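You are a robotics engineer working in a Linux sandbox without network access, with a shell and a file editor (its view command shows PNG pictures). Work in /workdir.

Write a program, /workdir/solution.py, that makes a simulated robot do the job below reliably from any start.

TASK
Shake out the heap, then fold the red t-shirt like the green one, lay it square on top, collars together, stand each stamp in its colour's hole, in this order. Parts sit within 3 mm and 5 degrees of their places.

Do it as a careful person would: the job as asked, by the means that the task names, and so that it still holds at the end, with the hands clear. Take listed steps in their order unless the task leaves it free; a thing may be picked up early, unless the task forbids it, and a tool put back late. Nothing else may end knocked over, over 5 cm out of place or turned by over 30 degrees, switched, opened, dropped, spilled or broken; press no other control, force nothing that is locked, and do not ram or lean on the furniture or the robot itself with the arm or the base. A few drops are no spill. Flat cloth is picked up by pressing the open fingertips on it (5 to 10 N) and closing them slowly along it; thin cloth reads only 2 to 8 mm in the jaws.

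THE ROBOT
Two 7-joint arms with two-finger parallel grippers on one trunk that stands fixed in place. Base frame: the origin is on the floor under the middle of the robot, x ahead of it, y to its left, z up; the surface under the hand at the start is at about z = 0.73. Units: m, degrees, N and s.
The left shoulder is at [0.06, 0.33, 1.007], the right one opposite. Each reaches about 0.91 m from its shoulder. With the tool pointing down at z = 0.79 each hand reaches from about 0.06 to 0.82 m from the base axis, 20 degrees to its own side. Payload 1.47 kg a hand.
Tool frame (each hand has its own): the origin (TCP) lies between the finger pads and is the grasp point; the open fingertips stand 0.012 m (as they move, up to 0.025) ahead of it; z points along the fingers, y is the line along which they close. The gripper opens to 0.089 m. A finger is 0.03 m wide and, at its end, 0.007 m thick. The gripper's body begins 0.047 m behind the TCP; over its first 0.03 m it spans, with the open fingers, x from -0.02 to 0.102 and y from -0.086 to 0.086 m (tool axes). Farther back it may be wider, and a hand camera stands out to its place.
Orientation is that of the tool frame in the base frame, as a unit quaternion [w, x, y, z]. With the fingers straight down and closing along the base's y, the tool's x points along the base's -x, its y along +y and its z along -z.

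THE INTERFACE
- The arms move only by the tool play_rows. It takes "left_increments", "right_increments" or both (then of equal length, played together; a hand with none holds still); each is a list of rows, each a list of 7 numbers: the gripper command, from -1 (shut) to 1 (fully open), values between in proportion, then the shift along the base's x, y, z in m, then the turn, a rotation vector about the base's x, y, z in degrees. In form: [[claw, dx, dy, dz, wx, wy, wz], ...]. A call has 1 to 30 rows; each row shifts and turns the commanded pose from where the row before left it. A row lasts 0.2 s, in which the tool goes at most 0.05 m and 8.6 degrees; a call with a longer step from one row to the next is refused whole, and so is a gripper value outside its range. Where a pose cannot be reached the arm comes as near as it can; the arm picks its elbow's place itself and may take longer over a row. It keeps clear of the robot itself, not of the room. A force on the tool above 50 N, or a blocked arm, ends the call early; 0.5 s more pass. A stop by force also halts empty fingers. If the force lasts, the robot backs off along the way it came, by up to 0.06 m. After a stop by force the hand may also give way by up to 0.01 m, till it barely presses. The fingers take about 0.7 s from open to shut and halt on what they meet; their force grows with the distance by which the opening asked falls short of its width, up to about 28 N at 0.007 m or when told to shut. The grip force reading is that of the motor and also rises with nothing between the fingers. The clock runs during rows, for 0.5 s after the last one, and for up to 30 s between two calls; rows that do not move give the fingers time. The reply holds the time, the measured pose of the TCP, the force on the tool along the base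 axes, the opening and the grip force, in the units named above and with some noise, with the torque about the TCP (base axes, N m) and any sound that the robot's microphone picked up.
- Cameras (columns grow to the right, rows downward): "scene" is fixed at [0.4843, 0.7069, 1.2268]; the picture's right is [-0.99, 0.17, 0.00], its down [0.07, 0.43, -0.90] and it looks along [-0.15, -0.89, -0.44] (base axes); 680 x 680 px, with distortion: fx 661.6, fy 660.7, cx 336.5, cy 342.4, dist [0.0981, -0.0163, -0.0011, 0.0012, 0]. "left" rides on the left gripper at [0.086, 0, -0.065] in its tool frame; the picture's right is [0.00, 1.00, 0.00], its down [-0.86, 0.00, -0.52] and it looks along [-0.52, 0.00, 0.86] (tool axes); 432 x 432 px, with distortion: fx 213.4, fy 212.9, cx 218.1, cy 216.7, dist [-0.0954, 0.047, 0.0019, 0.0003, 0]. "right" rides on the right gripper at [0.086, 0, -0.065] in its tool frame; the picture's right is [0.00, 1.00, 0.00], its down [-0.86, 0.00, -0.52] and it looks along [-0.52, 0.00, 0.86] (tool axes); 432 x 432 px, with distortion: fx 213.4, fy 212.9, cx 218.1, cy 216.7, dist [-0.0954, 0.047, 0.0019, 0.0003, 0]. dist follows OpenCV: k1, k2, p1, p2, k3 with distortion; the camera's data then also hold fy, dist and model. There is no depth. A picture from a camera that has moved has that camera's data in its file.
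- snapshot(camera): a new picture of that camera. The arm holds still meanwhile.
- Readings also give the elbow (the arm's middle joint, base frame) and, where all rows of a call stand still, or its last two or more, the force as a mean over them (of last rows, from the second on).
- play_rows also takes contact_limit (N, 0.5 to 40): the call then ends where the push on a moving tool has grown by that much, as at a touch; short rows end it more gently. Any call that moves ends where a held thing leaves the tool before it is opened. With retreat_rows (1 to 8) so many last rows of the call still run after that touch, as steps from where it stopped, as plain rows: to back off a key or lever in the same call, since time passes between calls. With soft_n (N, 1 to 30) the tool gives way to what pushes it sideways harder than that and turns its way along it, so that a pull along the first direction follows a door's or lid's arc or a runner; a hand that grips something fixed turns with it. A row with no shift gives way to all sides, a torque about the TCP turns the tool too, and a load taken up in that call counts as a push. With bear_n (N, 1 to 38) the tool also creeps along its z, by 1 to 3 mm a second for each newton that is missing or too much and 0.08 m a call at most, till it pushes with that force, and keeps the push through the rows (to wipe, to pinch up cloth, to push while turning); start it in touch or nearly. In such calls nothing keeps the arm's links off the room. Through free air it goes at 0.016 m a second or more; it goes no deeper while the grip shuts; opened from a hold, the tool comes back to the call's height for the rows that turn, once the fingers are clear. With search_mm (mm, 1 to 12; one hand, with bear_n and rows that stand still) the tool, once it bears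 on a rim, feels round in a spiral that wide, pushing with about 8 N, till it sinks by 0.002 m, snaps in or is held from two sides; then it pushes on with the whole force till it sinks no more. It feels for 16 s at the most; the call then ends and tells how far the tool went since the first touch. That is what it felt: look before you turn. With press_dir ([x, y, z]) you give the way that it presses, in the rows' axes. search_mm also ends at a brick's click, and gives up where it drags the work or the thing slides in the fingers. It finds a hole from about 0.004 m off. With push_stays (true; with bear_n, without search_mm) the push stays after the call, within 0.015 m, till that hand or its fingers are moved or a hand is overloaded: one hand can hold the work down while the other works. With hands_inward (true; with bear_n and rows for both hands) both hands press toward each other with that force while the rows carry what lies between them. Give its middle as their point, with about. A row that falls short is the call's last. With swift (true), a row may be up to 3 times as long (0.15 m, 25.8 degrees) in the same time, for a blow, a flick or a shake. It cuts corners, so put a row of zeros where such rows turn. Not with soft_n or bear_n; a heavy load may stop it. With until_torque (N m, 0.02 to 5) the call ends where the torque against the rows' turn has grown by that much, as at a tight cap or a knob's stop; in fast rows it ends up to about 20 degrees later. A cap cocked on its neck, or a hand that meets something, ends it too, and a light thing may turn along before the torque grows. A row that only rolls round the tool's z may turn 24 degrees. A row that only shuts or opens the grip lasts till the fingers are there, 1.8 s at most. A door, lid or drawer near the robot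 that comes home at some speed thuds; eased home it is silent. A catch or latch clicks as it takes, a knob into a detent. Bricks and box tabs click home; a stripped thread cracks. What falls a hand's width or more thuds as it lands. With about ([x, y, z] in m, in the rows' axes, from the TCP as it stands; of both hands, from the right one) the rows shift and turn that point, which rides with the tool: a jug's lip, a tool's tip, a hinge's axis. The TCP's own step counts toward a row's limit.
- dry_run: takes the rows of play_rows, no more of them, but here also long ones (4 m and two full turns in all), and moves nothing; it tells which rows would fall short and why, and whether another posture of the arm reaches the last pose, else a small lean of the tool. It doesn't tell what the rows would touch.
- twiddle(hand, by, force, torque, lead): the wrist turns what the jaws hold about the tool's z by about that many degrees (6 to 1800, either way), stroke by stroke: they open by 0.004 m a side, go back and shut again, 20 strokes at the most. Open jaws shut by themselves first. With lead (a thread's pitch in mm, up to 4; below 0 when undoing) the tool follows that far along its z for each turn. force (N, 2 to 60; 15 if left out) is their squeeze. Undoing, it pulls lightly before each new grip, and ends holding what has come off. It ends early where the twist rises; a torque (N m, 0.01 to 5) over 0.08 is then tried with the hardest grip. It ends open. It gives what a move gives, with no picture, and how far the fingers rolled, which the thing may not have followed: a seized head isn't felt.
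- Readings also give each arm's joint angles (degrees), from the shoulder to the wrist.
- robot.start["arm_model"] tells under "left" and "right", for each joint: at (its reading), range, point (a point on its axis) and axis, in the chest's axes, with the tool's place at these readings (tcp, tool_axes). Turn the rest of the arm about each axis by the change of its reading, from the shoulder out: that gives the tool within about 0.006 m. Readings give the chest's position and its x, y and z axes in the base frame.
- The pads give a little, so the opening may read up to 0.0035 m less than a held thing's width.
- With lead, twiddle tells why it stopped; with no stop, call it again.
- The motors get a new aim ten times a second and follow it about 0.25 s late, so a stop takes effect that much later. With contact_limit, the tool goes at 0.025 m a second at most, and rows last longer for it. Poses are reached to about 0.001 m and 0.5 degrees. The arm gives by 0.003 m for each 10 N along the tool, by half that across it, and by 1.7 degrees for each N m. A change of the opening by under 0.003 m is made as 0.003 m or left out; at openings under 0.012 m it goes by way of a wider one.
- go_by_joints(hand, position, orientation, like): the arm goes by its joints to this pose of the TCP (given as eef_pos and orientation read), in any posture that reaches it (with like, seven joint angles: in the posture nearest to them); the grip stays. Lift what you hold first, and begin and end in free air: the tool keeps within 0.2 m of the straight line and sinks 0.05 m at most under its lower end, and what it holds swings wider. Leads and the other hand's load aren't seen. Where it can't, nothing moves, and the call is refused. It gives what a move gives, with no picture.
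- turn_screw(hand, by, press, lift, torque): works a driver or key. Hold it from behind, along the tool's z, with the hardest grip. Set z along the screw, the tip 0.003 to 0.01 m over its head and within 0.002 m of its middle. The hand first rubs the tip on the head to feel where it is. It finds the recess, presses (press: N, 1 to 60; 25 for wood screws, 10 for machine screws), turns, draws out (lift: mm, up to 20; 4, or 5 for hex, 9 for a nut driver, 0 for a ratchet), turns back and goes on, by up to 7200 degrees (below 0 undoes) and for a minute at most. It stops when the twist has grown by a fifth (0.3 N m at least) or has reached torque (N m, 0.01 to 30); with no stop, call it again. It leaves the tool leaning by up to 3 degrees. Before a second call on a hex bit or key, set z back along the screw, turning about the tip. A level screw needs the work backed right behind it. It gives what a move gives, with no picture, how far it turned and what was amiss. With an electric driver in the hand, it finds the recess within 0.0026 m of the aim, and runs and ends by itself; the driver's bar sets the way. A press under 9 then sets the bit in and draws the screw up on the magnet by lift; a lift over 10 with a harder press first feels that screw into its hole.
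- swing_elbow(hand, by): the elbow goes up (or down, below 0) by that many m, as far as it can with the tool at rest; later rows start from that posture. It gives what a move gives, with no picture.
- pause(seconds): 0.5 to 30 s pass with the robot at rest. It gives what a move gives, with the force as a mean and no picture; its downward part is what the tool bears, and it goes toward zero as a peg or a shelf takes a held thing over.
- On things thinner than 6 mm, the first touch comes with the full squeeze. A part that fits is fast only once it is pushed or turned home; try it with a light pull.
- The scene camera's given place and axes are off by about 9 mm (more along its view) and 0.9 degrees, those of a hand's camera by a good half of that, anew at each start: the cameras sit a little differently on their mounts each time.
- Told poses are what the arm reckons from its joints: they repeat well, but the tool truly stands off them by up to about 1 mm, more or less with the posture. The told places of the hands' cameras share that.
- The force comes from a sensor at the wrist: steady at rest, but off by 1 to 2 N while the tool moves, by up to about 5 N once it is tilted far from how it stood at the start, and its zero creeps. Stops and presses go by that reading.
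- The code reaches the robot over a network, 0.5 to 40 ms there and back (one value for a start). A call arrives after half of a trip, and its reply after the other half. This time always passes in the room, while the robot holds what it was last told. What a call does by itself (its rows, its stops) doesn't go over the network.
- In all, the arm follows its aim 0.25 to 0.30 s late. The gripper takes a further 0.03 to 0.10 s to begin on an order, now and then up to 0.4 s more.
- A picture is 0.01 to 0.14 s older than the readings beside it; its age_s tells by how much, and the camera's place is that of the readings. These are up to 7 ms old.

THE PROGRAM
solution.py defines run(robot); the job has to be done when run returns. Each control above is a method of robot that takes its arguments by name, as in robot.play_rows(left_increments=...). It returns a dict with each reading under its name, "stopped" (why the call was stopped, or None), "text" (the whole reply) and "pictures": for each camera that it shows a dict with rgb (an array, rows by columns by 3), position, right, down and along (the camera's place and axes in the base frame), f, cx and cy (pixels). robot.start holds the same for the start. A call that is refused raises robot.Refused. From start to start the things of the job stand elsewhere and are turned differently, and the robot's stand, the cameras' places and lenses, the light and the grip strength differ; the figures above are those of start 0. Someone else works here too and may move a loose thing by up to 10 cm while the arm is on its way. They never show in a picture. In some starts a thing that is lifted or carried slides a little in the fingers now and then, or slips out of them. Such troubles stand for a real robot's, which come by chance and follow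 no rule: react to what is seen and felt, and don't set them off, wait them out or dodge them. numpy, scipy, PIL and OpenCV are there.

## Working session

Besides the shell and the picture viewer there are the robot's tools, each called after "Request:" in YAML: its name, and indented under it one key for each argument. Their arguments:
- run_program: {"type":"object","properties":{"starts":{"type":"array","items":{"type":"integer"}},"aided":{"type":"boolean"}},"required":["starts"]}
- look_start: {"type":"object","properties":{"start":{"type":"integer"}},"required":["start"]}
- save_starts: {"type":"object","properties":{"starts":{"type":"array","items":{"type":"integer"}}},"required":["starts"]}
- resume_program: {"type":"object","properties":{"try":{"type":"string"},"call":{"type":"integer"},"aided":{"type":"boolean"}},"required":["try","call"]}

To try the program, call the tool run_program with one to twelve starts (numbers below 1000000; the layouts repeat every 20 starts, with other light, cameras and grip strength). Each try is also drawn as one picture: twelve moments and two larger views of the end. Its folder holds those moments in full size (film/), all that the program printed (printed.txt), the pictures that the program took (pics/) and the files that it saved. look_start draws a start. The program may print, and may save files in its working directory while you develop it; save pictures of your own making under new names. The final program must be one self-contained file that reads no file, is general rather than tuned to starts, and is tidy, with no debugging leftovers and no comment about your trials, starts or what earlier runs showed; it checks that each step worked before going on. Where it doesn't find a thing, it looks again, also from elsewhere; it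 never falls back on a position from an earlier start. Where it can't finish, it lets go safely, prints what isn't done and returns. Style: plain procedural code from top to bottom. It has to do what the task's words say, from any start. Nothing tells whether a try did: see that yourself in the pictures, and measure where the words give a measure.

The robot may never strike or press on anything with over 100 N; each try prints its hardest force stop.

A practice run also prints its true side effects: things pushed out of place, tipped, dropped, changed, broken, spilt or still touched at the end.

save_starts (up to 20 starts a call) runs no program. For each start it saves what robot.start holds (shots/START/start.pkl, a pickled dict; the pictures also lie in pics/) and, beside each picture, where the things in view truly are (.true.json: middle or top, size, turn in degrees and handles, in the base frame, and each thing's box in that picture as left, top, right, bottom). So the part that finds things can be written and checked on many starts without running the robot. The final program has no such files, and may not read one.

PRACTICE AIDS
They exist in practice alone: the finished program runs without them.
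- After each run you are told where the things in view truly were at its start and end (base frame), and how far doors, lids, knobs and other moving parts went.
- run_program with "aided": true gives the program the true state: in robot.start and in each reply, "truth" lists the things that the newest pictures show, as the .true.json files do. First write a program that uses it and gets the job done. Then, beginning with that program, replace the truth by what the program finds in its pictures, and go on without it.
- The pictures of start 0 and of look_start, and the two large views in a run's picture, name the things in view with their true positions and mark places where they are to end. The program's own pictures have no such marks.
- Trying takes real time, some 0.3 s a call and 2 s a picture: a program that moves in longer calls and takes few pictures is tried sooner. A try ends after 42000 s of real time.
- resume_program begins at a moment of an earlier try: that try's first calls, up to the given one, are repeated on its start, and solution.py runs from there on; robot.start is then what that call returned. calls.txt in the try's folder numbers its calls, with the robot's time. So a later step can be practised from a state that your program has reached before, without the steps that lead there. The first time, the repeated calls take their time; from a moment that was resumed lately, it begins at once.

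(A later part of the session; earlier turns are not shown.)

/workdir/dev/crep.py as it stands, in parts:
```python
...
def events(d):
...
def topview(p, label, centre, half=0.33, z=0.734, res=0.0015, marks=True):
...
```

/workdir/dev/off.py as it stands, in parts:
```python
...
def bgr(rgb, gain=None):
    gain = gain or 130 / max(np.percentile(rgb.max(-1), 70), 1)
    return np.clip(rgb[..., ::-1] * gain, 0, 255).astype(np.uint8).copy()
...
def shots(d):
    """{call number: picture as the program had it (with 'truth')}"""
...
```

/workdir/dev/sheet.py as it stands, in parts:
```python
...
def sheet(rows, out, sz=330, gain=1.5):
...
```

View /workdir/tmp/a45.png

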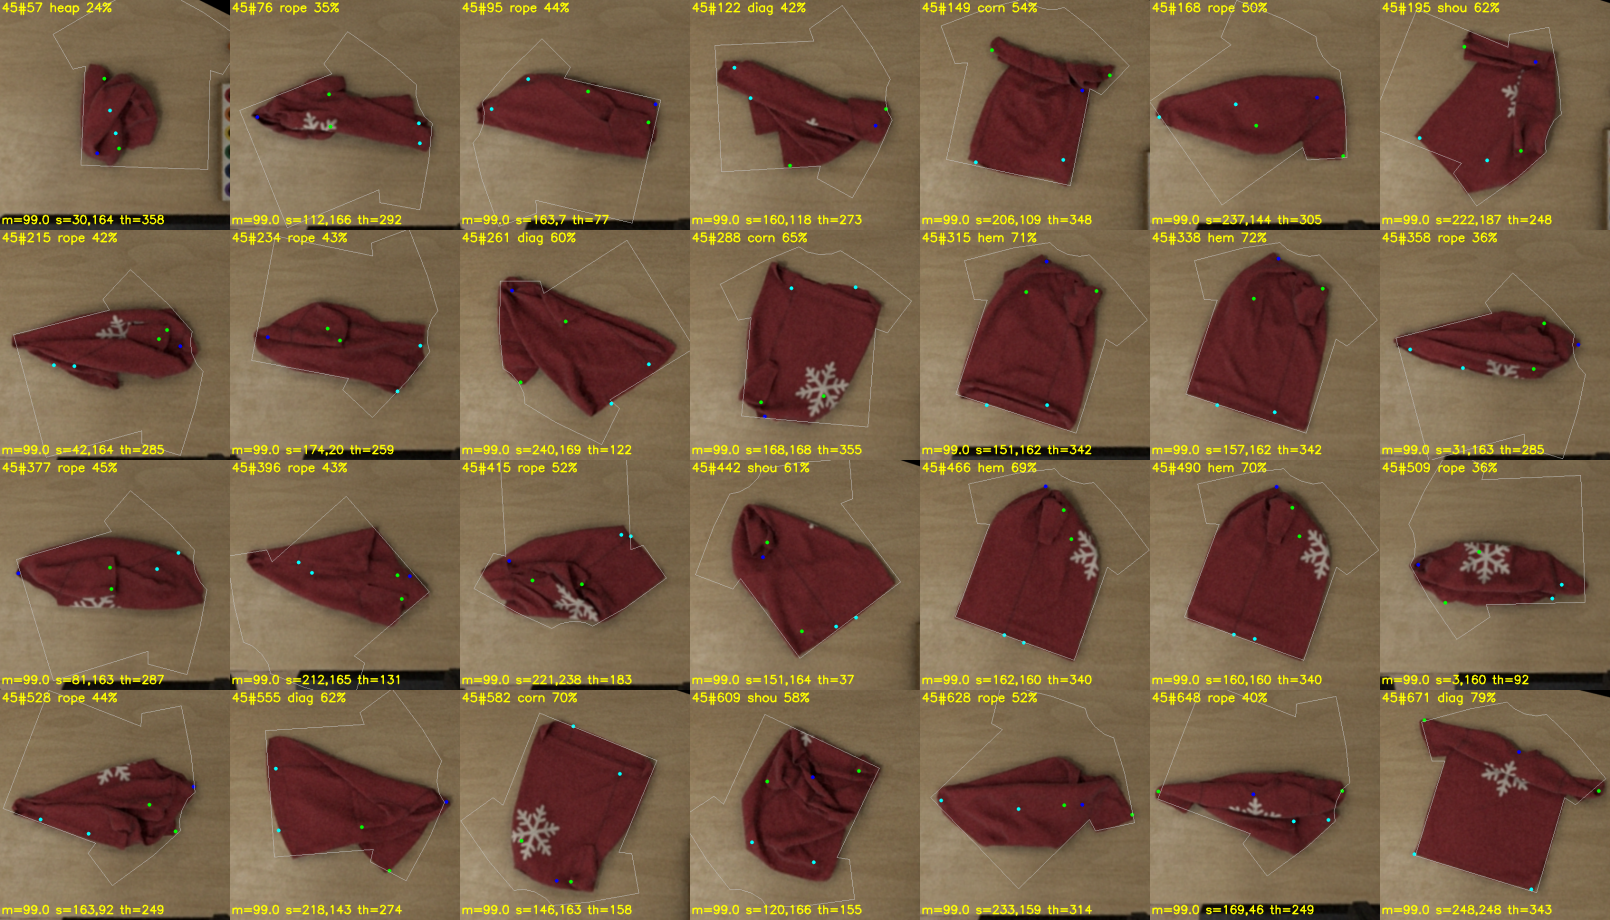

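View /workdir/tmp/a.png

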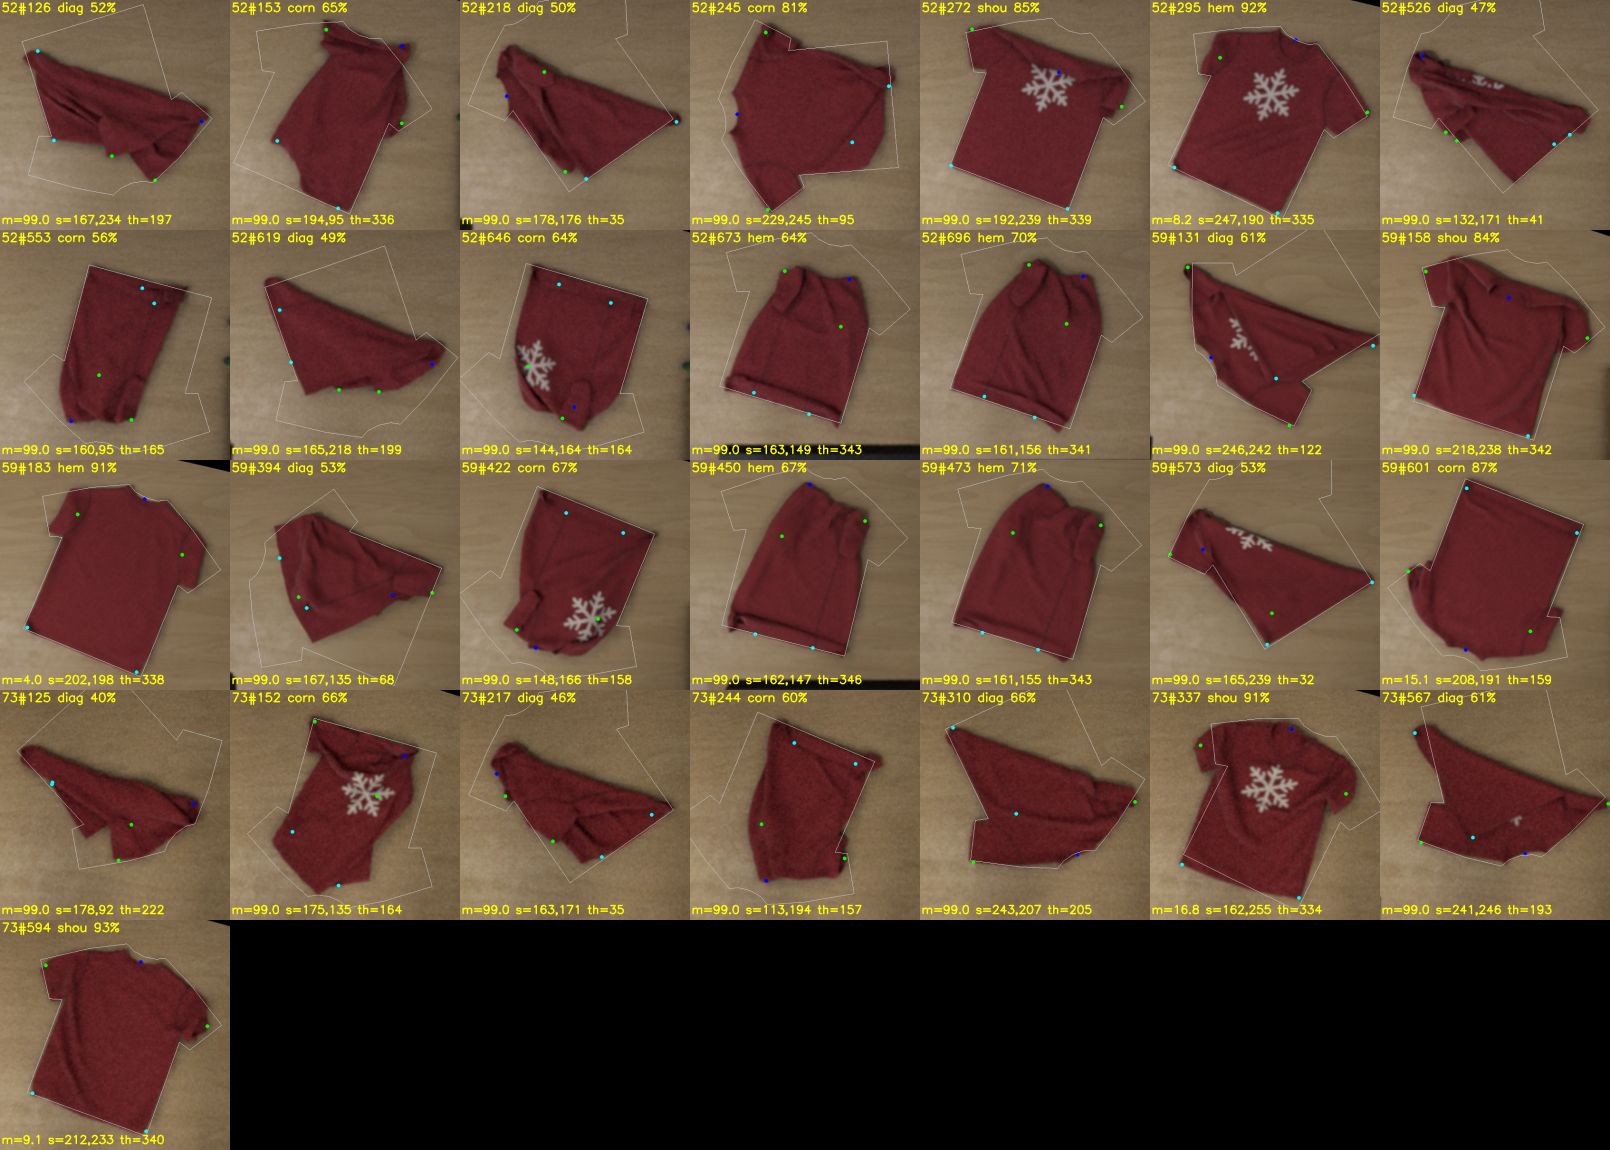

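```bash
cd /workdir; cat dev/crep.py; cat tmp/c16.py; ls runs/014_start41 | head -20; grep -n "STEP\|SHIRT\|PEEK" runs/014_start41/log.txt | head -60
```

```text
"""Sheet of the shirt as seen after each step: crep.py RUN size first last lanes..."""
import sys, re; sys.path.insert(0,'/workdir/dev')
from off import *
def events(d):
    out, last, step, tag = [], None, 'heap', None
    for line in open(d + '/log.txt'):
        m = re.match(r'#(\d+) SNAP (\w+)', line)
        if m:
            last = int(m[1])
            if tag: out.append((last, 'peek ' + tag + ' ' + m[2])); tag = None
        elif '* PEEK' in line: tag = line.split()[2]
        elif '* STEP' in line: w = line.split(); step = w[2] + ('' if w[3] == 'True' else ' X')
        elif '* SEEN' in line: out.append((last, 'seen ' + line.split()[2] + ' ' + step)); step = '?'
    return out
def topview(p, label, centre, half=0.33, z=0.734, res=0.0015, marks=True):
    lo, hi = np.array(centre) - half, np.array(centre) + half
    im = bgr(colours_at(p, grid(lo, hi, res), z))[::-1, ::-1].copy()
    pix = lambda q: np.round(np.c_[(hi[1] - q[:, 1]) / res, (hi[0] - q[:, 0]) / res]).astype(np.int32)
    t = p['truth'].get('red t-shirt')
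    if t and marks and 'own_corners' in t:
        for q, c in zip(pix(np.array(t['own_corners'] + [t['neck']])), [(255, 255, 0)] * 2 + [(0, 255, 0)] * 2 + [(255, 0, 0)]): cv2.circle(im, tuple(q), 4, c, -1)
        label += ' %.0f%%' % (100 * t['lies_open'])
    cv2.putText(im, label, (3, 24), 0, 0.85, (0, 255, 255), 2)
    return im, pix
if __name__ == '__main__':
    run, size, a, b = sys.argv[1], *map(int, sys.argv[2:5]); rows = []
    for k in sys.argv[5:]:
        d = f'runs/{run}_start{k}'; S = shots(d); ev = [e for e in events(d) if e[1].startswith('seen shirt')]
        rows.append([topview(S[n], f'{k}#{n} ' + lab[11:], (0.49, 0.27 - 0.15 * (int(k) % 20 == 13)), 0.36)[0] for n, lab in ev[a:b]])
    sheet(rows, 'tmp/a.png', size)
"""Strip, packet and pile for lanes: c16.py RUN size lanes (lane or lane:round)"""
import sys; sys.path.insert(0,'/workdir/dev')
from crep import *
run=sys.argv[1]; size=int(sys.argv[2]); rows=[[],[],[]]
for a in sys.argv[3:]:
    k,*r=a.split(':'); r=int(r[0]) if r else 0
    d=f'runs/{run}_start{k}'; S=shots(d); ev=events(d)
    reds=[n for n,lab in ev if lab.startswith('seen red')]; end=reds[r] if len(reds)>r else 1e9
    for row,start in zip(rows,('seen shirt fold','seen shirt half','seen red')):
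        m=[n for n,lab in ev if lab.startswith(start) and n<=end]
        if not m: row.append(np.zeros((9,9,3),np.uint8)); continue
        m=m[-1]; red='red' in start
        T=S[m]['truth']; c=np.array(T['red t-shirt']['centre'][:2]) if T else garment(S[m],(0.45,0.0),0.74,'red')['cloth'].mean(0)
        if red: c=np.mean(list(S[m]['rings'].values()),0)-(0,0.14)
        im,pix=topview(S[m],f'{k}#{m}',c,0.25 if 'fold' in start else 0.16,0.766 if red else 0.742,0.001 if 'fold' in start else 0.0007)
        if red and 'folded green t-shirt' in T:
            g=T['folded green t-shirt']; cv2.polylines(im,[pix(placed((*g['centre'][:2],g['yaw']+90),np.array(g['size'][:2])/2*np.array([(1,1),(1,-1),(-1,-1),(-1,1)])))],True,(255,255,0),1)
        row.append(im)
sheet(rows,'tmp/a.png',size)
calls.pkl
calls.txt
film
film.png
log.txt
pics
printed.txt
solution.py
80:  * SHIRT 0  area 0.0288 print 0 [  0.1702  -0.0799 403.    ] misfit 1.0 hems [] collar False sleeves 0.1005 0.0824
92:  * PEEK hang
95:  * PEEK held
100:  * STEP rope True 0
109:  * SHIRT 1 rope area 0.0524 print 27 [  0.3184   0.5261 290.    ] misfit 1.0 hems [] collar False sleeves 0.0292 0.1658
120:  * PEEK hang
123:  * PEEK held
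128:  * STEP rope True 1
137:  * SHIRT 2 rope area 0.0846 print 0 [  0.2749   0.2301 387.    ] misfit 1.0 hems [] collar False sleeves 0.2376 0.2357
154:  * PEEK hang
157:  * PEEK held
163:  * STEP diagonal True 0
177:  * SHIRT 3 diagonal area 0.0888 print 114 [  0.7259   0.0378 119.    ] misfit 1.0 hems [] collar True sleeves 0.2341 0.2416
194:  * PEEK hang
197:  * PEEK held
203:  * STEP shoulders True 0
217:  * SHIRT 4 shoulders area 0.1378 print 0 [  0.3702   0.2411 -16.0143] misfit 0.012962177 hems [1, -1] collar True sleeves 0.2392 0.2259
234:  * PEEK hang
237:  * PEEK held
243:  * STEP side True 1
252:  * SHIRT 5 side area 0.1392 print 0 [   0.5455    0.4305 -108.2199] misfit 0.012115851 hems [1, -1] collar True sleeves 0.2393 0.244
269:  * PEEK hang
272:  * PEEK held
278:  * STEP side True 1
287:  * SHIRT 6 side area 0.1398 print 0 [   0.5337    0.4294 -105.7498] misfit 0.011885126 hems [1, -1] collar True sleeves 0.2444 0.2416
304:  * PEEK hang
307:  * PEEK held
313:  * STEP side True 1
327:  * SHIRT 7 side area 0.1384 print 0 [   0.5339    0.4343 -106.7642] misfit 0.013533574 hems [1, -1] collar True sleeves 0.2406 0.2412
330:  * STEP hem None 0
348:  * PEEK hang
351:  * PEEK held
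357:  * STEP shoulders True 0
371:  * SHIRT 8 shoulders area 0.1455 print 1443 [  0.3824   0.2847 -21.824 ] misfit 0.005519686 hems [1, -1] collar True sleeves 0.2412 0.2375
388:  * PEEK hang
391:  * PEEK held
397:  * STEP side True 1
406:  * SHIRT 9 side area 0.1386 print 0 [   0.6356    0.3932 -115.6559] misfit 0.0062765167 hems [1, -1] collar True sleeves 0.248 0.1857
432:  * PEEK held
438:  * STEP fold True
460:  * PEEK held
466:  * STEP fold True
490:  * PEEK held
496:  * STEP half True
533:  * PEEK held
539:  * STEP pile True
562:  * SHIRT 0  area 0.0509 print 1558 [  0.4944  -0.2954 186.    ] misfit 1.0 hems [] collar False sleeves 0.1626 0.07
573:  * PEEK held
578:  * STEP tray True 0
587:  * SHIRT 1 tray area 0.032 print 611 [ 0.5236 -0.1787 99.    ] misfit 1.0 hems [] collar False sleeves 0.0461 0.1641
599:  * PEEK hang
602:  * PEEK held
607:  * STEP rope True 0
621:  * SHIRT 2 rope area 0.061 print 0 [  0.2577   0.5614 324.    ] misfit 1.0 hems [] collar False sleeves 0.2419 0.1468
633:  * PEEK hang
636:  * PEEK held
641:  * STEP rope True 1
650:  * SHIRT 3 rope area 0.0639 print 1461 [  0.6109   0.4814 215.    ] misfit 1.0 hems [] collar False sleeves 0.1688 0.2416
667:  * PEEK hang
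670:  * PEEK held
```

```bash
cd /workdir; cat > tmp/c23.py <<'E'
"""c23.py RUN lane size n1 n2 ... : raw pictures (scene cropped)"""
import sys; sys.path.insert(0,'/workdir/dev')
from crep import *
run,k,size=sys.argv[1],sys.argv[2],int(sys.argv[3]); d=f'runs/{run}_start{k}'; S=shots(d); ev=events(d)
rows=[]
for a in sys.argv[4:]:
    i=[n for n,(m,l) in enumerate(ev) if m==int(a)][0]
    row=[topview(S[ev[i-3][0]],'before',(0.49,0.27),0.36)[0]]
    for m,l in ev[i-2:i]:
        row.append(bgr(S[m]['rgb'])[130:680,60:610])
    row.append(topview(S[ev[i][0]],ev[i][1][11:],(0.49,0.27),0.36)[0]); rows.append(row)
sheet(rows,'tmp/a.png',size)
E
python3 - <<'E'
import sys; sys.path.insert(0,'/workdir/dev')
from crep import *
print([e for e in events('runs/014_start41') if 'side' in e[1]])
E
```

```text
[(172, 'seen shirt side'), (195, 'seen shirt side'), (222, 'seen shirt side'), (272, 'seen shirt side'), (504, 'seen shirt side'), (531, 'seen shirt side'), (558, 'seen shirt side'), (608, 'seen shirt side')]
```

```bash
cd /workdir; python3 tmp/c23.py 014 41 420 172 195 272; grep -n "option" runs/014_start41/log.txt | sed -n 7,14p | cut -c1-400
```

```text
253:  * option 0.0367 0.1254 {'left': (array([   0.414 ,    0.4629,    0.756 , -147.3359,   -0.    ,   -0.    ,    0.036 ]), array([-21., -11.,  -0., 143.,   0.,  48.,  12.])), 'right': (array([  0.2607,   0.1646,   0.756 , -48.041 ,   0.    ,  -0.    ,   0.036 ]), array([ 68.,  17.,   0., 109.,  -0.,  54., -64.]))}
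288:  * option 0.0374 0.126 {'left': (array([   0.4011,    0.4564,    0.756 , -151.8332,   -0.    ,   -0.    ,    0.036 ]), array([-20., -13.,  -0., 146.,   0.,  48.,   8.])), 'right': (array([  0.2611,   0.15  ,   0.756 , -51.0108,   0.    ,  -0.    ,   0.036 ]), array([ 67.,  15.,   0., 113.,  -0.,  53., -62.]))}
328:  * option -0.05 -0.9891 {'left': (array([   0.4123,    0.464 ,    0.756 , -155.9601,   -0.    ,   -0.    ,    0.036 ]), array([-21., -11.,  -0., 143.,   0.,  48.,   3.])), 'right': (array([  0.6457,   0.3702,   0.758 , -30.8353,  10.4756,  -6.2535,   0.036 ]), array([  44.,   81.,  -29.,   15.,   39.,  110., -108.]))}
329:  * option -0.0704 -1.0599 {'left': (array([   0.6426,    0.3721,    0.756 , -233.3353,   -0.    ,    0.    ,    0.036 ]), array([-43.,  36.,  49.,  94., -30.,  64., -39.])), 'right': (array([ 0.4109,  0.4605,  0.7585, 69.0399, 12.5201, 32.684 ,  0.036 ]), array([ 72.,  77., -28.,  24.,  34.,  47., 169.]))}
331:  * option 0.027 0.1005 {'left': (array([  0.3008,   0.1102,   0.756 , 142.9373,  -0.    ,   0.    ,   0.036 ]), array([ 10., -25.,  33., 152.,  17.,  51.,  -8.])), 'right': (array([  0.551 ,   0.0307,   0.756 , 188.715 ,  -0.    ,  -0.    ,   0.036 ]), array([36., 31.,  0., 88., -0., 61., 28.]))}
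332:  * option -0.0256 -0.9716 {'left': (array([  0.551 ,   0.0307,   0.756 , 188.715 ,  -0.    ,  -0.    ,   0.036 ]), array([-23.,  55.,  77.,  94., -55.,  77.,  72.])), 'right': (array([  0.3008,   0.1102,   0.756 , 142.9373,  -0.    ,   0.    ,   0.036 ]), array([ 61.,  11.,  -0., 117.,  -0.,  51.,  98.]))}
372:  * option 0.0348 0.118 {'left': (array([  0.34  ,   0.1438,   0.756 , -67.715 ,   0.    ,  -0.    ,   0.036 ]), array([ -2., -23.,  35., 150.,  17.,  50., 132.])), 'right': (array([  0.6382,  -0.0287,   0.756 , 216.8731,  -0.    ,  -0.    ,   0.036 ]), array([28., 41.,  0., 73., -0., 67., -9.]))}
420:  * option 0.0401 0.1269 {'left': (array([   0.4989,    0.4411,    0.755 , -115.6559,   -0.    ,   -0.    ,    0.036 ]), array([-14.,   3.,  -0., 128.,  -0.,  49.,  50.])), 'right': (array([   0.2973,    0.2041,    0.755 , -109.9453,   -0.    ,   -0.    ,    0.036 ]), array([ 43.,  29.,  28.,  95., -16.,  60.,   6.]))}
```

View /workdir/tmp/a.png

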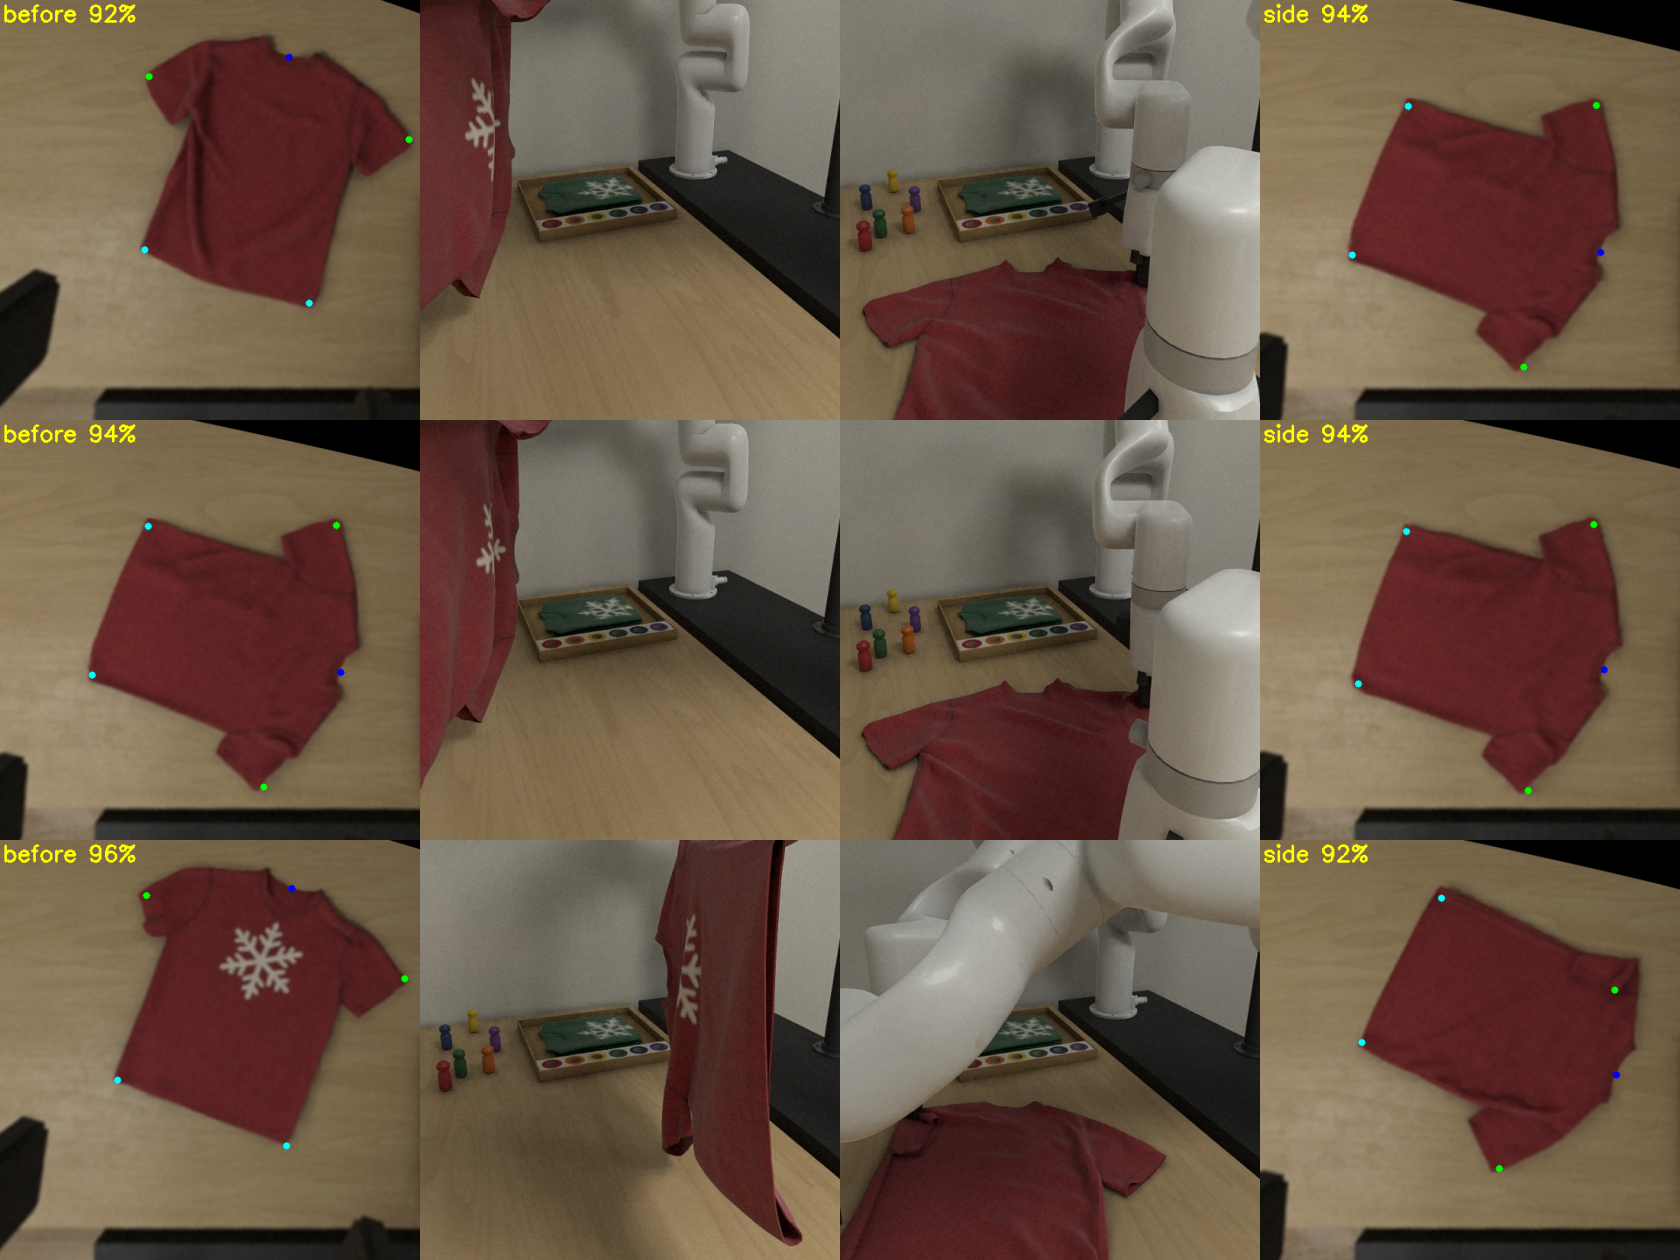

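```bash
cd /workdir; cat > tmp/c24.py <<'E'
import sys,re,glob; sys.path.insert(0,'/workdir/dev')
import numpy as np
for d in sorted(glob.glob('runs/%s_start*'%sys.argv[1])):
    L=open(d+'/log.txt').read().split('\n'); opts=[];st=None;pend=None;prev=None
    for l in L:
        if '* option' in l: opts.append(l)
        if '* stretched' in l: st=float(l.split()[2])
        if '* STEP' in l:
            w=l.split()
            if w[2]=='side' and w[3]=='True':
                best=max(opts,key=lambda o:float(o.split()[3]))
                a=[np.array(eval(x)) for x in re.findall(r'array\((\[.*?\])\)',best)]
                pend=(w[4],st,a[0],a[2],prev)
            opts=[]
        if '* SHIRT' in l:
            pose=np.array(re.search(r'\[(.*?)\]',l)[1].split(),float)
            if pend:
                s,st_,Lh,Rh,pp=pend
                m=float(re.search(r'misfit (\S+)',l)[1])
                dist=np.hypot(*(Lh[:2]-Rh[:2])); line=np.degrees(np.arctan2(*(Lh[:2]-Rh[:2])[::-1]))
                print(d[-2:],'side',s,'a' if pose[0]<0.59 else 'b','pinch %.3f stretched %.3f'%(dist,st_),'yaw-line L %4.0f R %4.0f'%((Lh[3]-line+180)%360-180,(Rh[3]-line+180)%360-180),'misfit %.1f'%(m*1000),'before %.1f'%(pp*1000),l[l.index('hems'):],pose.round(2))
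                pend=None
            prev=float(re.search(r'misfit (\S+)',l)[1])
E
python3 tmp/c24.py 014
```

```text
41 side 1 a pinch 0.334 stretched 0.354 yaw-line L  122 R   61 misfit 12.1 before 13.0 hems [1, -1] collar True sleeves 0.2393 0.244 [   0.55    0.43 -108.22]
41 side 1 a pinch 0.335 stretched 0.356 yaw-line L  150 R -111 misfit 11.9 before 12.1 hems [1, -1] collar True sleeves 0.2444 0.2416 [   0.53    0.43 -105.75]
41 side 1 a pinch 0.337 stretched 0.357 yaw-line L  143 R -116 misfit 13.5 before 11.9 hems [1, -1] collar True sleeves 0.2406 0.2412 [   0.53    0.43 -106.76]
41 side 1 b pinch 0.344 stretched 0.366 yaw-line L  142 R   67 misfit 6.3 before 5.5 hems [1, -1] collar True sleeves 0.248 0.1857 [   0.64    0.39 -115.66]
41 side 1 b pinch 0.336 stretched 0.356 yaw-line L  136 R   49 misfit 11.1 before 3.0 hems [1, -1] collar True sleeves 0.2458 0.1719 [   0.64    0.39 -115.2 ]
41 side 1 a pinch 0.341 stretched 0.366 yaw-line L  138 R -117 misfit 17.2 before 11.1 hems [1, -1] collar True sleeves 0.2383 0.2443 [   0.53    0.41 -108.87]
41 side 1 a pinch 0.320 stretched 0.343 yaw-line L  144 R   69 misfit 15.2 before 17.2 hems [1, -1] collar True sleeves 0.2434 0.2421 [   0.53    0.43 -107.35]
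41 side 1 b pinch 0.339 stretched 0.357 yaw-line L  142 R   62 misfit 5.2 before 7.0 hems [1, -1] collar True sleeves 0.2503 0.1788 [   0.64    0.39 -116.16]
42 side 1 a pinch 0.318 stretched 0.344 yaw-line L  140 R   77 misfit 5.2 before 15.8 hems [1, -1] collar True sleeves 0.242 0.2502 [   0.56    0.42 -112.69]
42 side 1 a pinch 0.306 stretched 0.335 yaw-line L  112 R   71 misfit 18.2 before 29.3 hems [1, -1] collar True sleeves 0.1699 0.2427 [   0.54    0.39 -124.  ]
42 side -1 b pinch 0.353 stretched 0.367 yaw-line L   44 R  106 misfit 17.8 before 18.2 hems [1, -1] collar True sleeves 0.2421 0.2455 [   0.63    0.38 -126.84]
42 side 1 a pinch 0.319 stretched 0.345 yaw-line L  149 R   70 misfit 17.0 before 17.8 hems [1, -1] collar True sleeves 0.2385 0.2511 [   0.54    0.43 -108.03]
42 side 1 b pinch 0.343 stretched 0.363 yaw-line L  141 R   65 misfit 3.4 before 5.6 hems [1, -1] collar True sleeves 0.2531 0.1834 [   0.65    0.4  -117.52]
44 side 1 b pinch 0.333 stretched 0.350 yaw-line L  153 R   68 misfit 10.3 before 19.6 hems [1, -1] collar True sleeves 0.2472 0.2023 [   0.64    0.4  -117.91]
44 side 1 a pinch 0.339 stretched 0.361 yaw-line L  140 R   65 misfit 6.7 before 10.3 hems [1, -1] collar True sleeves 0.237 0.2467 [   0.53    0.42 -109.86]
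44 side 1 b pinch 0.297 stretched 0.323 yaw-line L  139 R -156 misfit 5.7 before 10.6 hems [1, -1] collar True sleeves 0.2512 0.2297 [   0.63    0.38 -118.18]
44 side 1 a pinch 0.353 stretched 0.372 yaw-line L  144 R   69 misfit 15.4 before 7.5 hems [1, -1] collar True sleeves 0.2374 0.245 [   0.55    0.42 -110.62]
51 side 1 a pinch 0.334 stretched 0.359 yaw-line L  137 R -155 misfit 9.9 before 6.7 hems [1, -1] collar True sleeves 0.1932 0.2455 [   0.55    0.43 -110.88]
51 side -1 b pinch 0.322 stretched 0.345 yaw-line L -145 R  118 misfit 4.2 before 9.9 hems [1, -1] collar True sleeves 0.2515 0.2387 [   0.6     0.41 -116.42]
51 side 1 b pinch 0.331 stretched 0.353 yaw-line L  134 R   25 misfit 11.4 before 3.9 hems [1, -1] collar True sleeves 0.2483 0.1682 [   0.63    0.39 -112.65]
51 side 1 a pinch 0.342 stretched 0.354 yaw-line L  136 R -113 misfit 11.5 before 11.4 hems [1, -1] collar True sleeves 0.2434 0.2412 [   0.54    0.42 -110.05]
51 side 1 a pinch 0.339 stretched 0.355 yaw-line L  142 R   66 misfit 1000.0 before 11.5 hems [1] collar True sleeves 0.2396 0.2414 [  0.55   0.43 250.  ]
52 side 1 b pinch 0.347 stretched 0.363 yaw-line L  141 R   66 misfit 8.6 before 8.1 hems [1, -1] collar True sleeves 0.2499 0.1688 [   0.64    0.4  -114.88]
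52 side 1 a pinch 0.351 stretched 0.364 yaw-line L  136 R   69 misfit 6.2 before 8.6 hems [1, -1] collar True sleeves 0.2391 0.2461 [   0.56    0.42 -112.61]
54 side -1 a pinch 0.332 stretched 0.362 yaw-line L   -5 R  145 misfit 1000.0 before 18.4 hems [1] collar True sleeves 0.2213 0.243 [  0.53   0.47 254.  ]
54 side 1 a pinch 0.322 stretched 0.342 yaw-line L  139 R -113 misfit 13.0 before 1000.0 hems [1, -1] collar True sleeves 0.2332 0.2526 [   0.55    0.44 -108.74]
54 side 1 a pinch 0.328 stretched 0.344 yaw-line L  152 R -112 misfit 15.5 before 13.0 hems [1, -1] collar True sleeves 0.2249 0.2505 [   0.54    0.43 -109.53]
54 side 1 b pinch 0.346 stretched 0.363 yaw-line L  142 R   67 misfit 10.1 before 4.1 hems [1, -1] collar True sleeves 0.2419 0.1802 [   0.64    0.39 -114.97]
54 side 1 b pinch 0.333 stretched 0.352 yaw-line L  133 R   29 misfit 9.9 before 3.4 hems [1, -1] collar True sleeves 0.2514 0.1574 [   0.64    0.4  -112.03]
54 side 1 a pinch 0.348 stretched 0.363 yaw-line L  139 R -112 misfit 16.8 before 9.9 hems [1, -1] collar True sleeves 0.2442 0.2379 [   0.55    0.43 -110.95]
54 side 1 a pinch 0.344 stretched 0.360 yaw-line L  147 R -110 misfit 12.5 before 16.8 hems [1, -1] collar True sleeves 0.243 0.2388 [   0.53    0.43 -106.66]
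54 side 1 b pinch 0.347 stretched 0.367 yaw-line L  139 R   29 misfit 8.7 before 5.7 hems [1, -1] collar True sleeves 0.2427 0.1685 [   0.63    0.39 -111.88]
55 side 1 a pinch 0.333 stretched 0.359 yaw-line L  139 R   59 misfit 8.3 before 21.2 hems [1, -1] collar True sleeves 0.2422 0.2499 [   0.55    0.42 -109.06]
55 side 1 a pinch 0.341 stretched 0.360 yaw-line L  142 R -117 misfit 13.4 before 8.3 hems [1, -1] collar True sleeves 0.2419 0.2486 [   0.55    0.41 -110.22]
55 side 1 a pinch 0.342 stretched 0.357 yaw-line L  141 R -116 misfit 8.7 before 13.4 hems [1, -1] collar True sleeves 0.2421 0.2481 [   0.54    0.41 -108.48]
55 side 1 a pinch 0.345 stretched 0.366 yaw-line L  -40 R   50 misfit 8.3 before 3.9 hems [1, -1] collar True sleeves 0.2231 0.2434 [   0.55    0.41 -112.05]
55 side 1 a pinch 0.347 stretched 0.366 yaw-line L  141 R -121 misfit 12.5 before 8.3 hems [1, -1] collar True sleeves 0.2257 0.2457 [   0.53    0.41 -109.06]
55 side 1 a pinch 0.335 stretched 0.354 yaw-line L  144 R -122 misfit 13.0 before 12.5 hems [1, -1] collar True sleeves 0.2394 0.2401 [   0.53    0.41 -108.57]
56 side 1 a pinch 0.344 stretched 0.365 yaw-line L  141 R   54 misfit 9.8 before 8.8 hems [1, -1] collar True sleeves 0.2327 0.2391 [   0.54    0.42 -108.18]
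56 side 1 a pinch 0.340 stretched 0.365 yaw-line L  144 R   56 misfit 11.4 before 9.8 hems [1, -1] collar True sleeves 0.2361 0.2426 [   0.55    0.41 -111.86]
56 side 1 a pinch 0.345 stretched 0.363 yaw-line L  141 R -117 misfit 17.6 before 11.4 hems [1, -1] collar True sleeves 0.2361 0.2412 [   0.53    0.43 -107.02]
56 side 1 b pinch 0.340 stretched 0.354 yaw-line L  142 R   62 misfit 5.3 before 5.1 hems [1, -1] collar True sleeves 0.2481 0.1781 [   0.63    0.39 -113.37]
56 side 1 a pinch 0.356 stretched 0.370 yaw-line L  141 R   68 misfit 8.2 before 4.1 hems [1, -1] collar True sleeves 0.2433 0.2438 [   0.54    0.42 -108.16]
57 side 1 a pinch 0.349 stretched 0.367 yaw-line L  141 R   70 misfit 13.9 before 5.6 hems [1, -1] collar True sleeves 0.2423 0.2438 [   0.53    0.42 -105.57]
57 side 1 a pinch 0.327 stretched 0.349 yaw-line L  147 R -119 misfit 12.3 before 13.9 hems [1, -1] collar True sleeves 0.2446 0.2428 [   0.54    0.43 -106.76]
57 side 1 a pinch 0.344 stretched 0.358 yaw-line L  141 R   61 misfit 11.4 before 12.3 hems [1, -1] collar True sleeves 0.2403 0.2441 [   0.54    0.43 -108.9 ]
57 side 1 a pinch 0.344 stretched 0.359 yaw-line L  142 R   67 misfit 12.9 before 11.4 hems [1, -1] collar True sleeves 0.2396 0.2432 [   0.53    0.44 -106.58]
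57 side 1 a pinch 0.342 stretched 0.356 yaw-line L  144 R   68 misfit 14.2 before 12.9 hems [1, -1] collar True sleeves 0.2394 0.243 [   0.53    0.44 -106.23]
57 side 1 a pinch 0.342 stretched 0.357 yaw-line L  142 R   68 misfit 13.5 before 14.2 hems [1, -1] collar True sleeves 0.24 0.2428 [   0.53    0.44 -105.4 ]
57 side 1 b pinch 0.339 stretched 0.358 yaw-line L  143 R   61 misfit 6.4 before 8.0 hems [1, -1] collar True sleeves 0.2324 0.1752 [   0.63    0.39 -114.5 ]
59 side 1 a pinch 0.345 stretched 0.368 yaw-line L  -40 R   27 misfit 6.1 before 4.1 hems [1, -1] collar True sleeves 0.1924 0.2434 [   0.54    0.42 -111.68]
73 side 1 b pinch 0.288 stretched 0.314 yaw-line L  144 R -173 misfit 5.5 before 17.6 hems [1, -1] collar True sleeves 0.2434 0.216 [   0.63    0.39 -119.88]
73 side 1 a pinch 0.337 stretched 0.362 yaw-line L  141 R   36 misfit 10.1 before 8.9 hems [1, -1] collar True sleeves 0.2138 0.2482 [   0.53    0.42 -107.39]
73 side 1 a pinch 0.332 stretched 0.353 yaw-line L  143 R -135 misfit 8.4 before 10.1 hems [1, -1] collar True sleeves 0.2226 0.2459 [   0.54    0.42 -109.81]
```

```bash
cd /workdir; grep -h "FOLDED\|LAID" runs/014_start*/log.txt | cut -c1-220; python3 tmp/c16.py 014 260 41 41:1 42 42:1 44 44:1 52; cat tmp/c21.py tmp/c22.py
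```

```text
  * FOLDED 1 [   0.6216    0.4022 -115.7572] 0.0019367129 0.0019298075 [-0.0056 -0.0038 -0.0047 -0.0039 -0.0022 -0.0004 -0.0005]
  * FOLDED 2 (array([   0.5478,    0.2047, -116.565 ]), array([0.1905, 0.4392])) [0.0033 0.0122 0.0132 0.0132 0.0132 0.0149 0.014 ] 0
  * FOLDED 3 (array([  0.5096,   0.1384, 246.8014]), array([0.1954, 0.2185])) 1299
  * LAID [1.67 1.36 1.03 0.69 0.03 0.08 0.56] [0.0078 0.0115 0.03   0.0108] [0.2186 0.234 ] [0.0016 0.0011]
  * FOLDED 1 [   0.6276    0.4002 -115.7332] 0.0019985423 0.001338339 [-0.0053 -0.0027 -0.0019 -0.0019 -0.001   0.0017  0.0007]
  * FOLDED 2 (array([   0.5533,    0.2006, -116.2413]), array([0.1966, 0.4408])) [0.0034 0.0096 0.0167 0.0177 0.0195 0.0203 0.0211] 0
  * FOLDED 3 (array([  0.5186,   0.1396, 245.6136]), array([0.2019, 0.2235])) 1432
  * LAID [1.27 1.89 0.51 0.82 0.28 0.42 0.57] [ 0.024 -0.     0.024  0.016] [0.2269 0.2304] [-0.0015 -0.0104]
  * FOLDED 1 [   0.5439    0.4258 -112.4391] 0.0010663121 0.0011691267 [-0.0092 -0.0087 -0.006  -0.0034 -0.0037 -0.001  -0.0068]
  * FOLDED 2 (array([   0.482 ,    0.2195, -113.0851]), array([0.1873, 0.4433])) [-0.0052 -0.0007  0.0037  0.0082  0.0097  0.0127  0.003 ] 0
  * FOLDED 3 (array([  0.4484,   0.1145, 252.4076]), array([0.1906, 0.2225])) 1059
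  * LAID [1.8  2.03 0.42 0.89 0.38 1.25 0.92] [0.032  0.0041 0.02   0.014 ] [0.2317 0.2374] [-0.0025 -0.0312]
  * FOLDED 1 [   0.6343    0.4063 -116.5865] 0.0020611223 0.0009245849 [-0.0039 -0.0013 -0.0004  0.0014  0.0022  0.0076  0.0085]
  * FOLDED 2 (array([   0.5506,    0.2133, -118.0725]), array([0.1947, 0.4395])) [-0.0103 -0.0076  0.0031  0.0094  0.0094  0.0156  0.0174] 0
  * FOLDED 3 (array([  0.5062,   0.1405, 244.5367]), array([0.1895, 0.2309])) 1540
  * LAID [1.27 1.73 0.43 0.83 0.23 0.28 0.5 ] [0.024  0.0059 0.02   0.0141] [0.224  0.2371] [0.0054 0.0043]
  * FOLDED 1 [   0.5206    0.426  -108.6264] 0.0024893011 0.0013283718 [0.0016 0.0064 0.0063 0.006  0.0058 0.0094 0.0124]
  * FOLDED 2 (array([   0.4645,    0.2229, -110.5561]), array([0.1992, 0.4391])) [0.0203 0.026  0.0241 0.019  0.0146 0.0158 0.0165] 0
  * FOLDED 3 (array([  0.423 ,   0.1139, 250.6652]), array([0.204, 0.211])) 1350
  * LAID [1.27 1.95 0.   0.76 0.33 0.44 0.62] [0.024 0.002 0.024 0.012] [0.228 0.232] [ 0.0096 -0.0053]
  * FOLDED 1 [   0.6179    0.3922 -118.9621] 0.0011383591 0.002345707 [ 0.0006 -0.0001  0.0027  0.0003 -0.0004  0.0022 -0.0027]
  * FOLDED 2 (array([  0.5291,   0.1997, 241.1135]), array([0.1796, 0.4432])) [-0.0026 -0.0009  0.0036  0.0017  0.0028  0.0063 -0.0018] 0
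  * FOLDED 3 (array([   0.4877,    0.1391, -119.1481]), array([0.1897, 0.2129])) 1511
  * LAID [1.4  1.12 0.49 0.71 0.49 0.48 0.51] [0.0059 0.0022 0.0261 0.0139] [0.2123 0.2311] [ 0.0061 -0.0104]
  * FOLDED 1 [   0.5891    0.4177 -115.5873] 0.0017266788 0.0013369475 [-0.0031 -0.0012 -0.0002  0.0009  0.      0.002   0.003 ]
  * FOLDED 2 (array([   0.5127,    0.2197, -117.0721]), array([0.1936, 0.4444])) [-0.0036  0.0017  0.0089  0.0134  0.0151  0.0205  0.0223] 0
  * FOLDED 3 (array([   0.467 ,    0.1245, -116.565 ]), array([0.1941, 0.2084])) 1528
  * LAID [ 3.13  2.34 20.99  1.25  0.    0.62  0.54] [0.042  0.0059 0.052  0.012 ] [0.2249 0.2734] [-0.0154 -0.0006]
  * FOLDED 1 [   0.5397    0.4318 -110.838 ] 0.001380844 0.0008330714 [-0.0066 -0.003   0.0003  0.0009  0.003   0.0066  0.0098]
  * FOLDED 2 (array([   0.4783,    0.2282, -112.4427]), array([0.1924, 0.4384])) [-0.0043  0.0002  0.0079  0.0114  0.0128  0.0151  0.0173] 0
  * FOLDED 3 (array([  0.4342,   0.119 , 252.8241]), array([0.1959, 0.2061])) 1532
  * LAID [1.27 1.62 0.59 0.76 0.17 0.49 0.54] [ 0.024  -0.0081  0.022   0.0241] [0.2217 0.234 ] [ 0.0063 -0.0106]
  * FOLDED 1 [   0.6165    0.4068 -111.8222] 0.0016388892 0.0017792115 [-0.0128 -0.0091 -0.011  -0.0095 -0.011  -0.0051 -0.0014]
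  * FOLDED 2 (array([   0.562 ,    0.201 , -114.2093]), array([0.1923, 0.4421])) [-0.0029  0.0049  0.0109  0.0168  0.0153  0.0179  0.0183] 0
  * FOLDED 3 (array([   0.5244,    0.1319, -119.0546]), array([0.1981, 0.2187])) 1389
  * LAID [1.8  1.43 0.19 0.65 0.33 0.38 0.58] [ 0.006  -0.002   0.032   0.0141] [0.2162 0.2297] [ 0.0084 -0.0042]
  * FOLDED 1 [   0.6169    0.3944 -112.0941] 0.0011052128 0.0014943298 [-0.0028  0.0014  0.0018  0.0011  0.0012  0.0024  0.0006]
  * FOLDED 2 (array([   0.554 ,    0.1968, -112.3801]), array([0.1917, 0.4382])) [0.0053 0.0157 0.0198 0.0202 0.0187 0.0179 0.0138] 0
  * FOLDED 3 (array([   0.5213,    0.131 , -112.5573]), array([0.2021, 0.2145])) 1157
  * LAID [1.27 1.57 0.66 0.65 0.11 0.69 0.62] [0.018  0.0162 0.0241 0.0099] [0.2188 0.2405] [0.014 0.01 ]
  * FOLDED 1 [   0.5243    0.4221 -106.7164] 0.0017728811 0.0015510469 [-0.0027 -0.0002  0.0047  0.0078  0.007   0.0108  0.0133]
  * FOLDED 2 (array([   0.4703,    0.2179, -107.4472]), array([0.184, 0.442])) [-0.0074 -0.0016  0.0078  0.011   0.0091  0.0118  0.0078] 0
  * FOLDED 3 (array([   0.4266,    0.1128, -109.9831]), array([0.1912, 0.2102])) 1341
  * LAID [1.13 1.63 0.   0.76 0.11 0.57 0.47] [ 0.022 -0.008  0.02   0.016] [0.222 0.226] [ 0.0127 -0.0066]
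  * FOLDED 1 [   0.6124    0.4035 -112.3513] 0.0025915497 0.0021934374 [-0.0061 -0.0037 -0.0054 -0.0034 -0.0036 -0.0001  0.0012]
  * FOLDED 2 (array([   0.5484,    0.1976, -112.6199]), array([0.1945, 0.4422])) [-0.006   0.0011  0.0085  0.0118  0.0148  0.0189  0.0208] 0
  * FOLDED 3 (array([  0.5191,   0.127 , 247.751 ]), array([0.2013, 0.2153])) 1303
  * LAID [1.4  1.82 0.63 0.8  0.5  0.49 0.5 ] [0.022  0.0021 0.026  0.014 ] [0.2255 0.2335] [ 0.0064 -0.0104]
  * FOLDED 1 [   0.6072    0.4004 -113.8422] 0.001590198 0.0019367294 [-0.0066 -0.0091 -0.0135 -0.0133 -0.0169 -0.0192 -0.0193]
  * FOLDED 2 (array([  0.546 ,   0.2005, 247.0308]), array([0.1771, 0.4435])) [-0.0016  0.001   0.0026  0.0029 -0.0008 -0.001  -0.0047] 0
  * FOLDED 1 [   0.5318    0.4219 -111.3842] 0.0017555145 0.0014371627 [-0.004  -0.0024 -0.0005  0.0007 -0.0011  0.0008 -0.0058]
  * FOLDED 2 (array([   0.4731,    0.2213, -112.8905]), array([0.1862, 0.4419])) [ 0.0007  0.0066  0.0122  0.0134  0.0096  0.0078 -0.0011] 0
  * FOLDED 3 (array([   0.4333,    0.1147, -112.5573]), array([0.1908, 0.2116])) 1348
  * LAID [1.9  1.51 1.08 0.81 0.33 0.75 0.64] [ 0.0052 -0.003   0.0335  0.0184] [0.2208 0.2276] [-0.0166 -0.0088]
  * FOLDED 1 [   0.6213    0.3905 -120.4842] 0.0013104395 0.0020267298 [ 0.01    0.0074  0.0035  0.0022  0.0007  0.0012 -0.0011]
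  * FOLDED 2 (array([  0.5257,   0.2058, 240.3453]), array([0.1813, 0.4462])) [0.0032 0.0061 0.0026 0.0054 0.0032 0.0067 0.0002] 0
  * FOLDED 3 (array([  0.4733,   0.1297, 240.2551]), array([0.1928, 0.2282])) 1742
  * LAID [1.13 1.46 0.2  0.97 0.16 0.44 0.5 ] [0.022  0.0001 0.0161 0.0118] [0.2188 0.2282] [ 0.0057 -0.0094]
  * FOLDED 1 [   0.5225    0.4312 -107.9125] 0.0027022425 0.0015778879 [-0.0097 -0.0047 -0.001   0.0034  0.0045  0.0051  0.0062]
  * FOLDED 2 (array([   0.4724,    0.2325, -108.9247]), array([0.1836, 0.4394])) [-0.0146 -0.0013  0.005   0.0069  0.0063  0.0063  0.0075] 0
  * FOLDED 3 (array([  0.4219,   0.1173, 254.4072]), array([0.1904, 0.225 ])) 1595
  * LAID [1.   1.48 0.84 0.83 0.72 0.45 0.2 ] [0.016 0.002 0.02  0.01 ] [0.2192 0.2237] [-0.0005  0.0112]
"""Neatness numbers on the pile: c21.py RUN lanes"""
import sys; sys.path.insert(0,'/workdir/dev')
from crep import *
run=sys.argv[1]; rows=[]
for k in sys.argv[2:]:
    d=f'runs/{run}_start{k}'; S=shots(d); ev=events(d)
    G=[n for n,lab in ev if lab.startswith('seen green')]
    for n,lab in ev:
        if not lab.startswith('seen red'): continue
        g=S[max(m for m in G if m<n)]; c=np.array(g['truth']['folded green t-shirt']['centre'][:2])
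        green=garment(g,c,0.745,'green'); red=garment(S[n],c,0.764,'red')
        gb,gs=box_of(green,0); rb,rs=box_of(red,0)
        rim=local(gb,red['rim']); cl=local(rb,red['cloth'])
        far=rim[rim[:,1]>rim[:,1].max()-0.012,0]
        print(k,n,'green',gb,gs,'fill %.3f'%(len(green['cloth'])*CELL**2/gs.prod()),len(green['print']),local(gb,green['print'].mean(0)),'| red',rs,'fill %.3f'%(len(red['cloth'])*CELL**2/rs.prod()),len(red['print']),local(gb,red['print'].mean(0)),'edges',np.r_[rim.max(0)-gs/2,-rim.min(0)-gs/2],'collar %.3f'%((far.min()+far.max())/2))
        print('      ',edges(red,gb,np.linspace(-0.09,0.08,7)).ravel(), 'green', edges(green,gb,np.linspace(-0.09,0.08,7)).ravel())
"""Rim against true corner nodes on the pile: c22.py RUN"""
import sys; sys.path.insert(0,'/workdir/dev')
from crep import *
run=sys.argv[1]; ims=[]
for d in sorted(glob.glob(f'runs/{run}_start*')):
    S=shots(d)
    for n,lab in events(d):
        if not lab.startswith('seen red'): continue
        p=S[n]; t=p['truth']['red t-shirt']; C=np.array(t['corners']); c=np.array(t['centre'][:2])
        red=garment(p,c,0.764,'red'); out=distance_to(red['rim'])
        at_z=np.array([unproject(p,project(p,q[:2],q[2]),0.764)[0] for q in C])
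        print(d[-2:],n,'mine %.3f'%np.ptp(red['rim'][:,1]),'corner widths %.3f %.3f'%(abs(C[0,1]-C[1,1]),abs(C[2,1]-C[3,1])),'x',C[:,0],'z',C[:,2],'inside',-out(at_z),'top',t['top_z'])
        im,pix=topview(p,d[-2:],c,0.14,0.764,0.0005,marks=False)
        for q in pix(red['rim']): cv2.circle(im,tuple(q),1,(0,255,255),-1)
        for q in pix(np.r_[at_z,[unproject(p,project(p,t['neck'][:2],t['neck'][2]),0.764)[0]]]): cv2.circle(im,tuple(q),4,(255,255,0),-1)
        ims.append(im)
sheet([ims[:3],ims[3:6]],'tmp/a.png',520)
```

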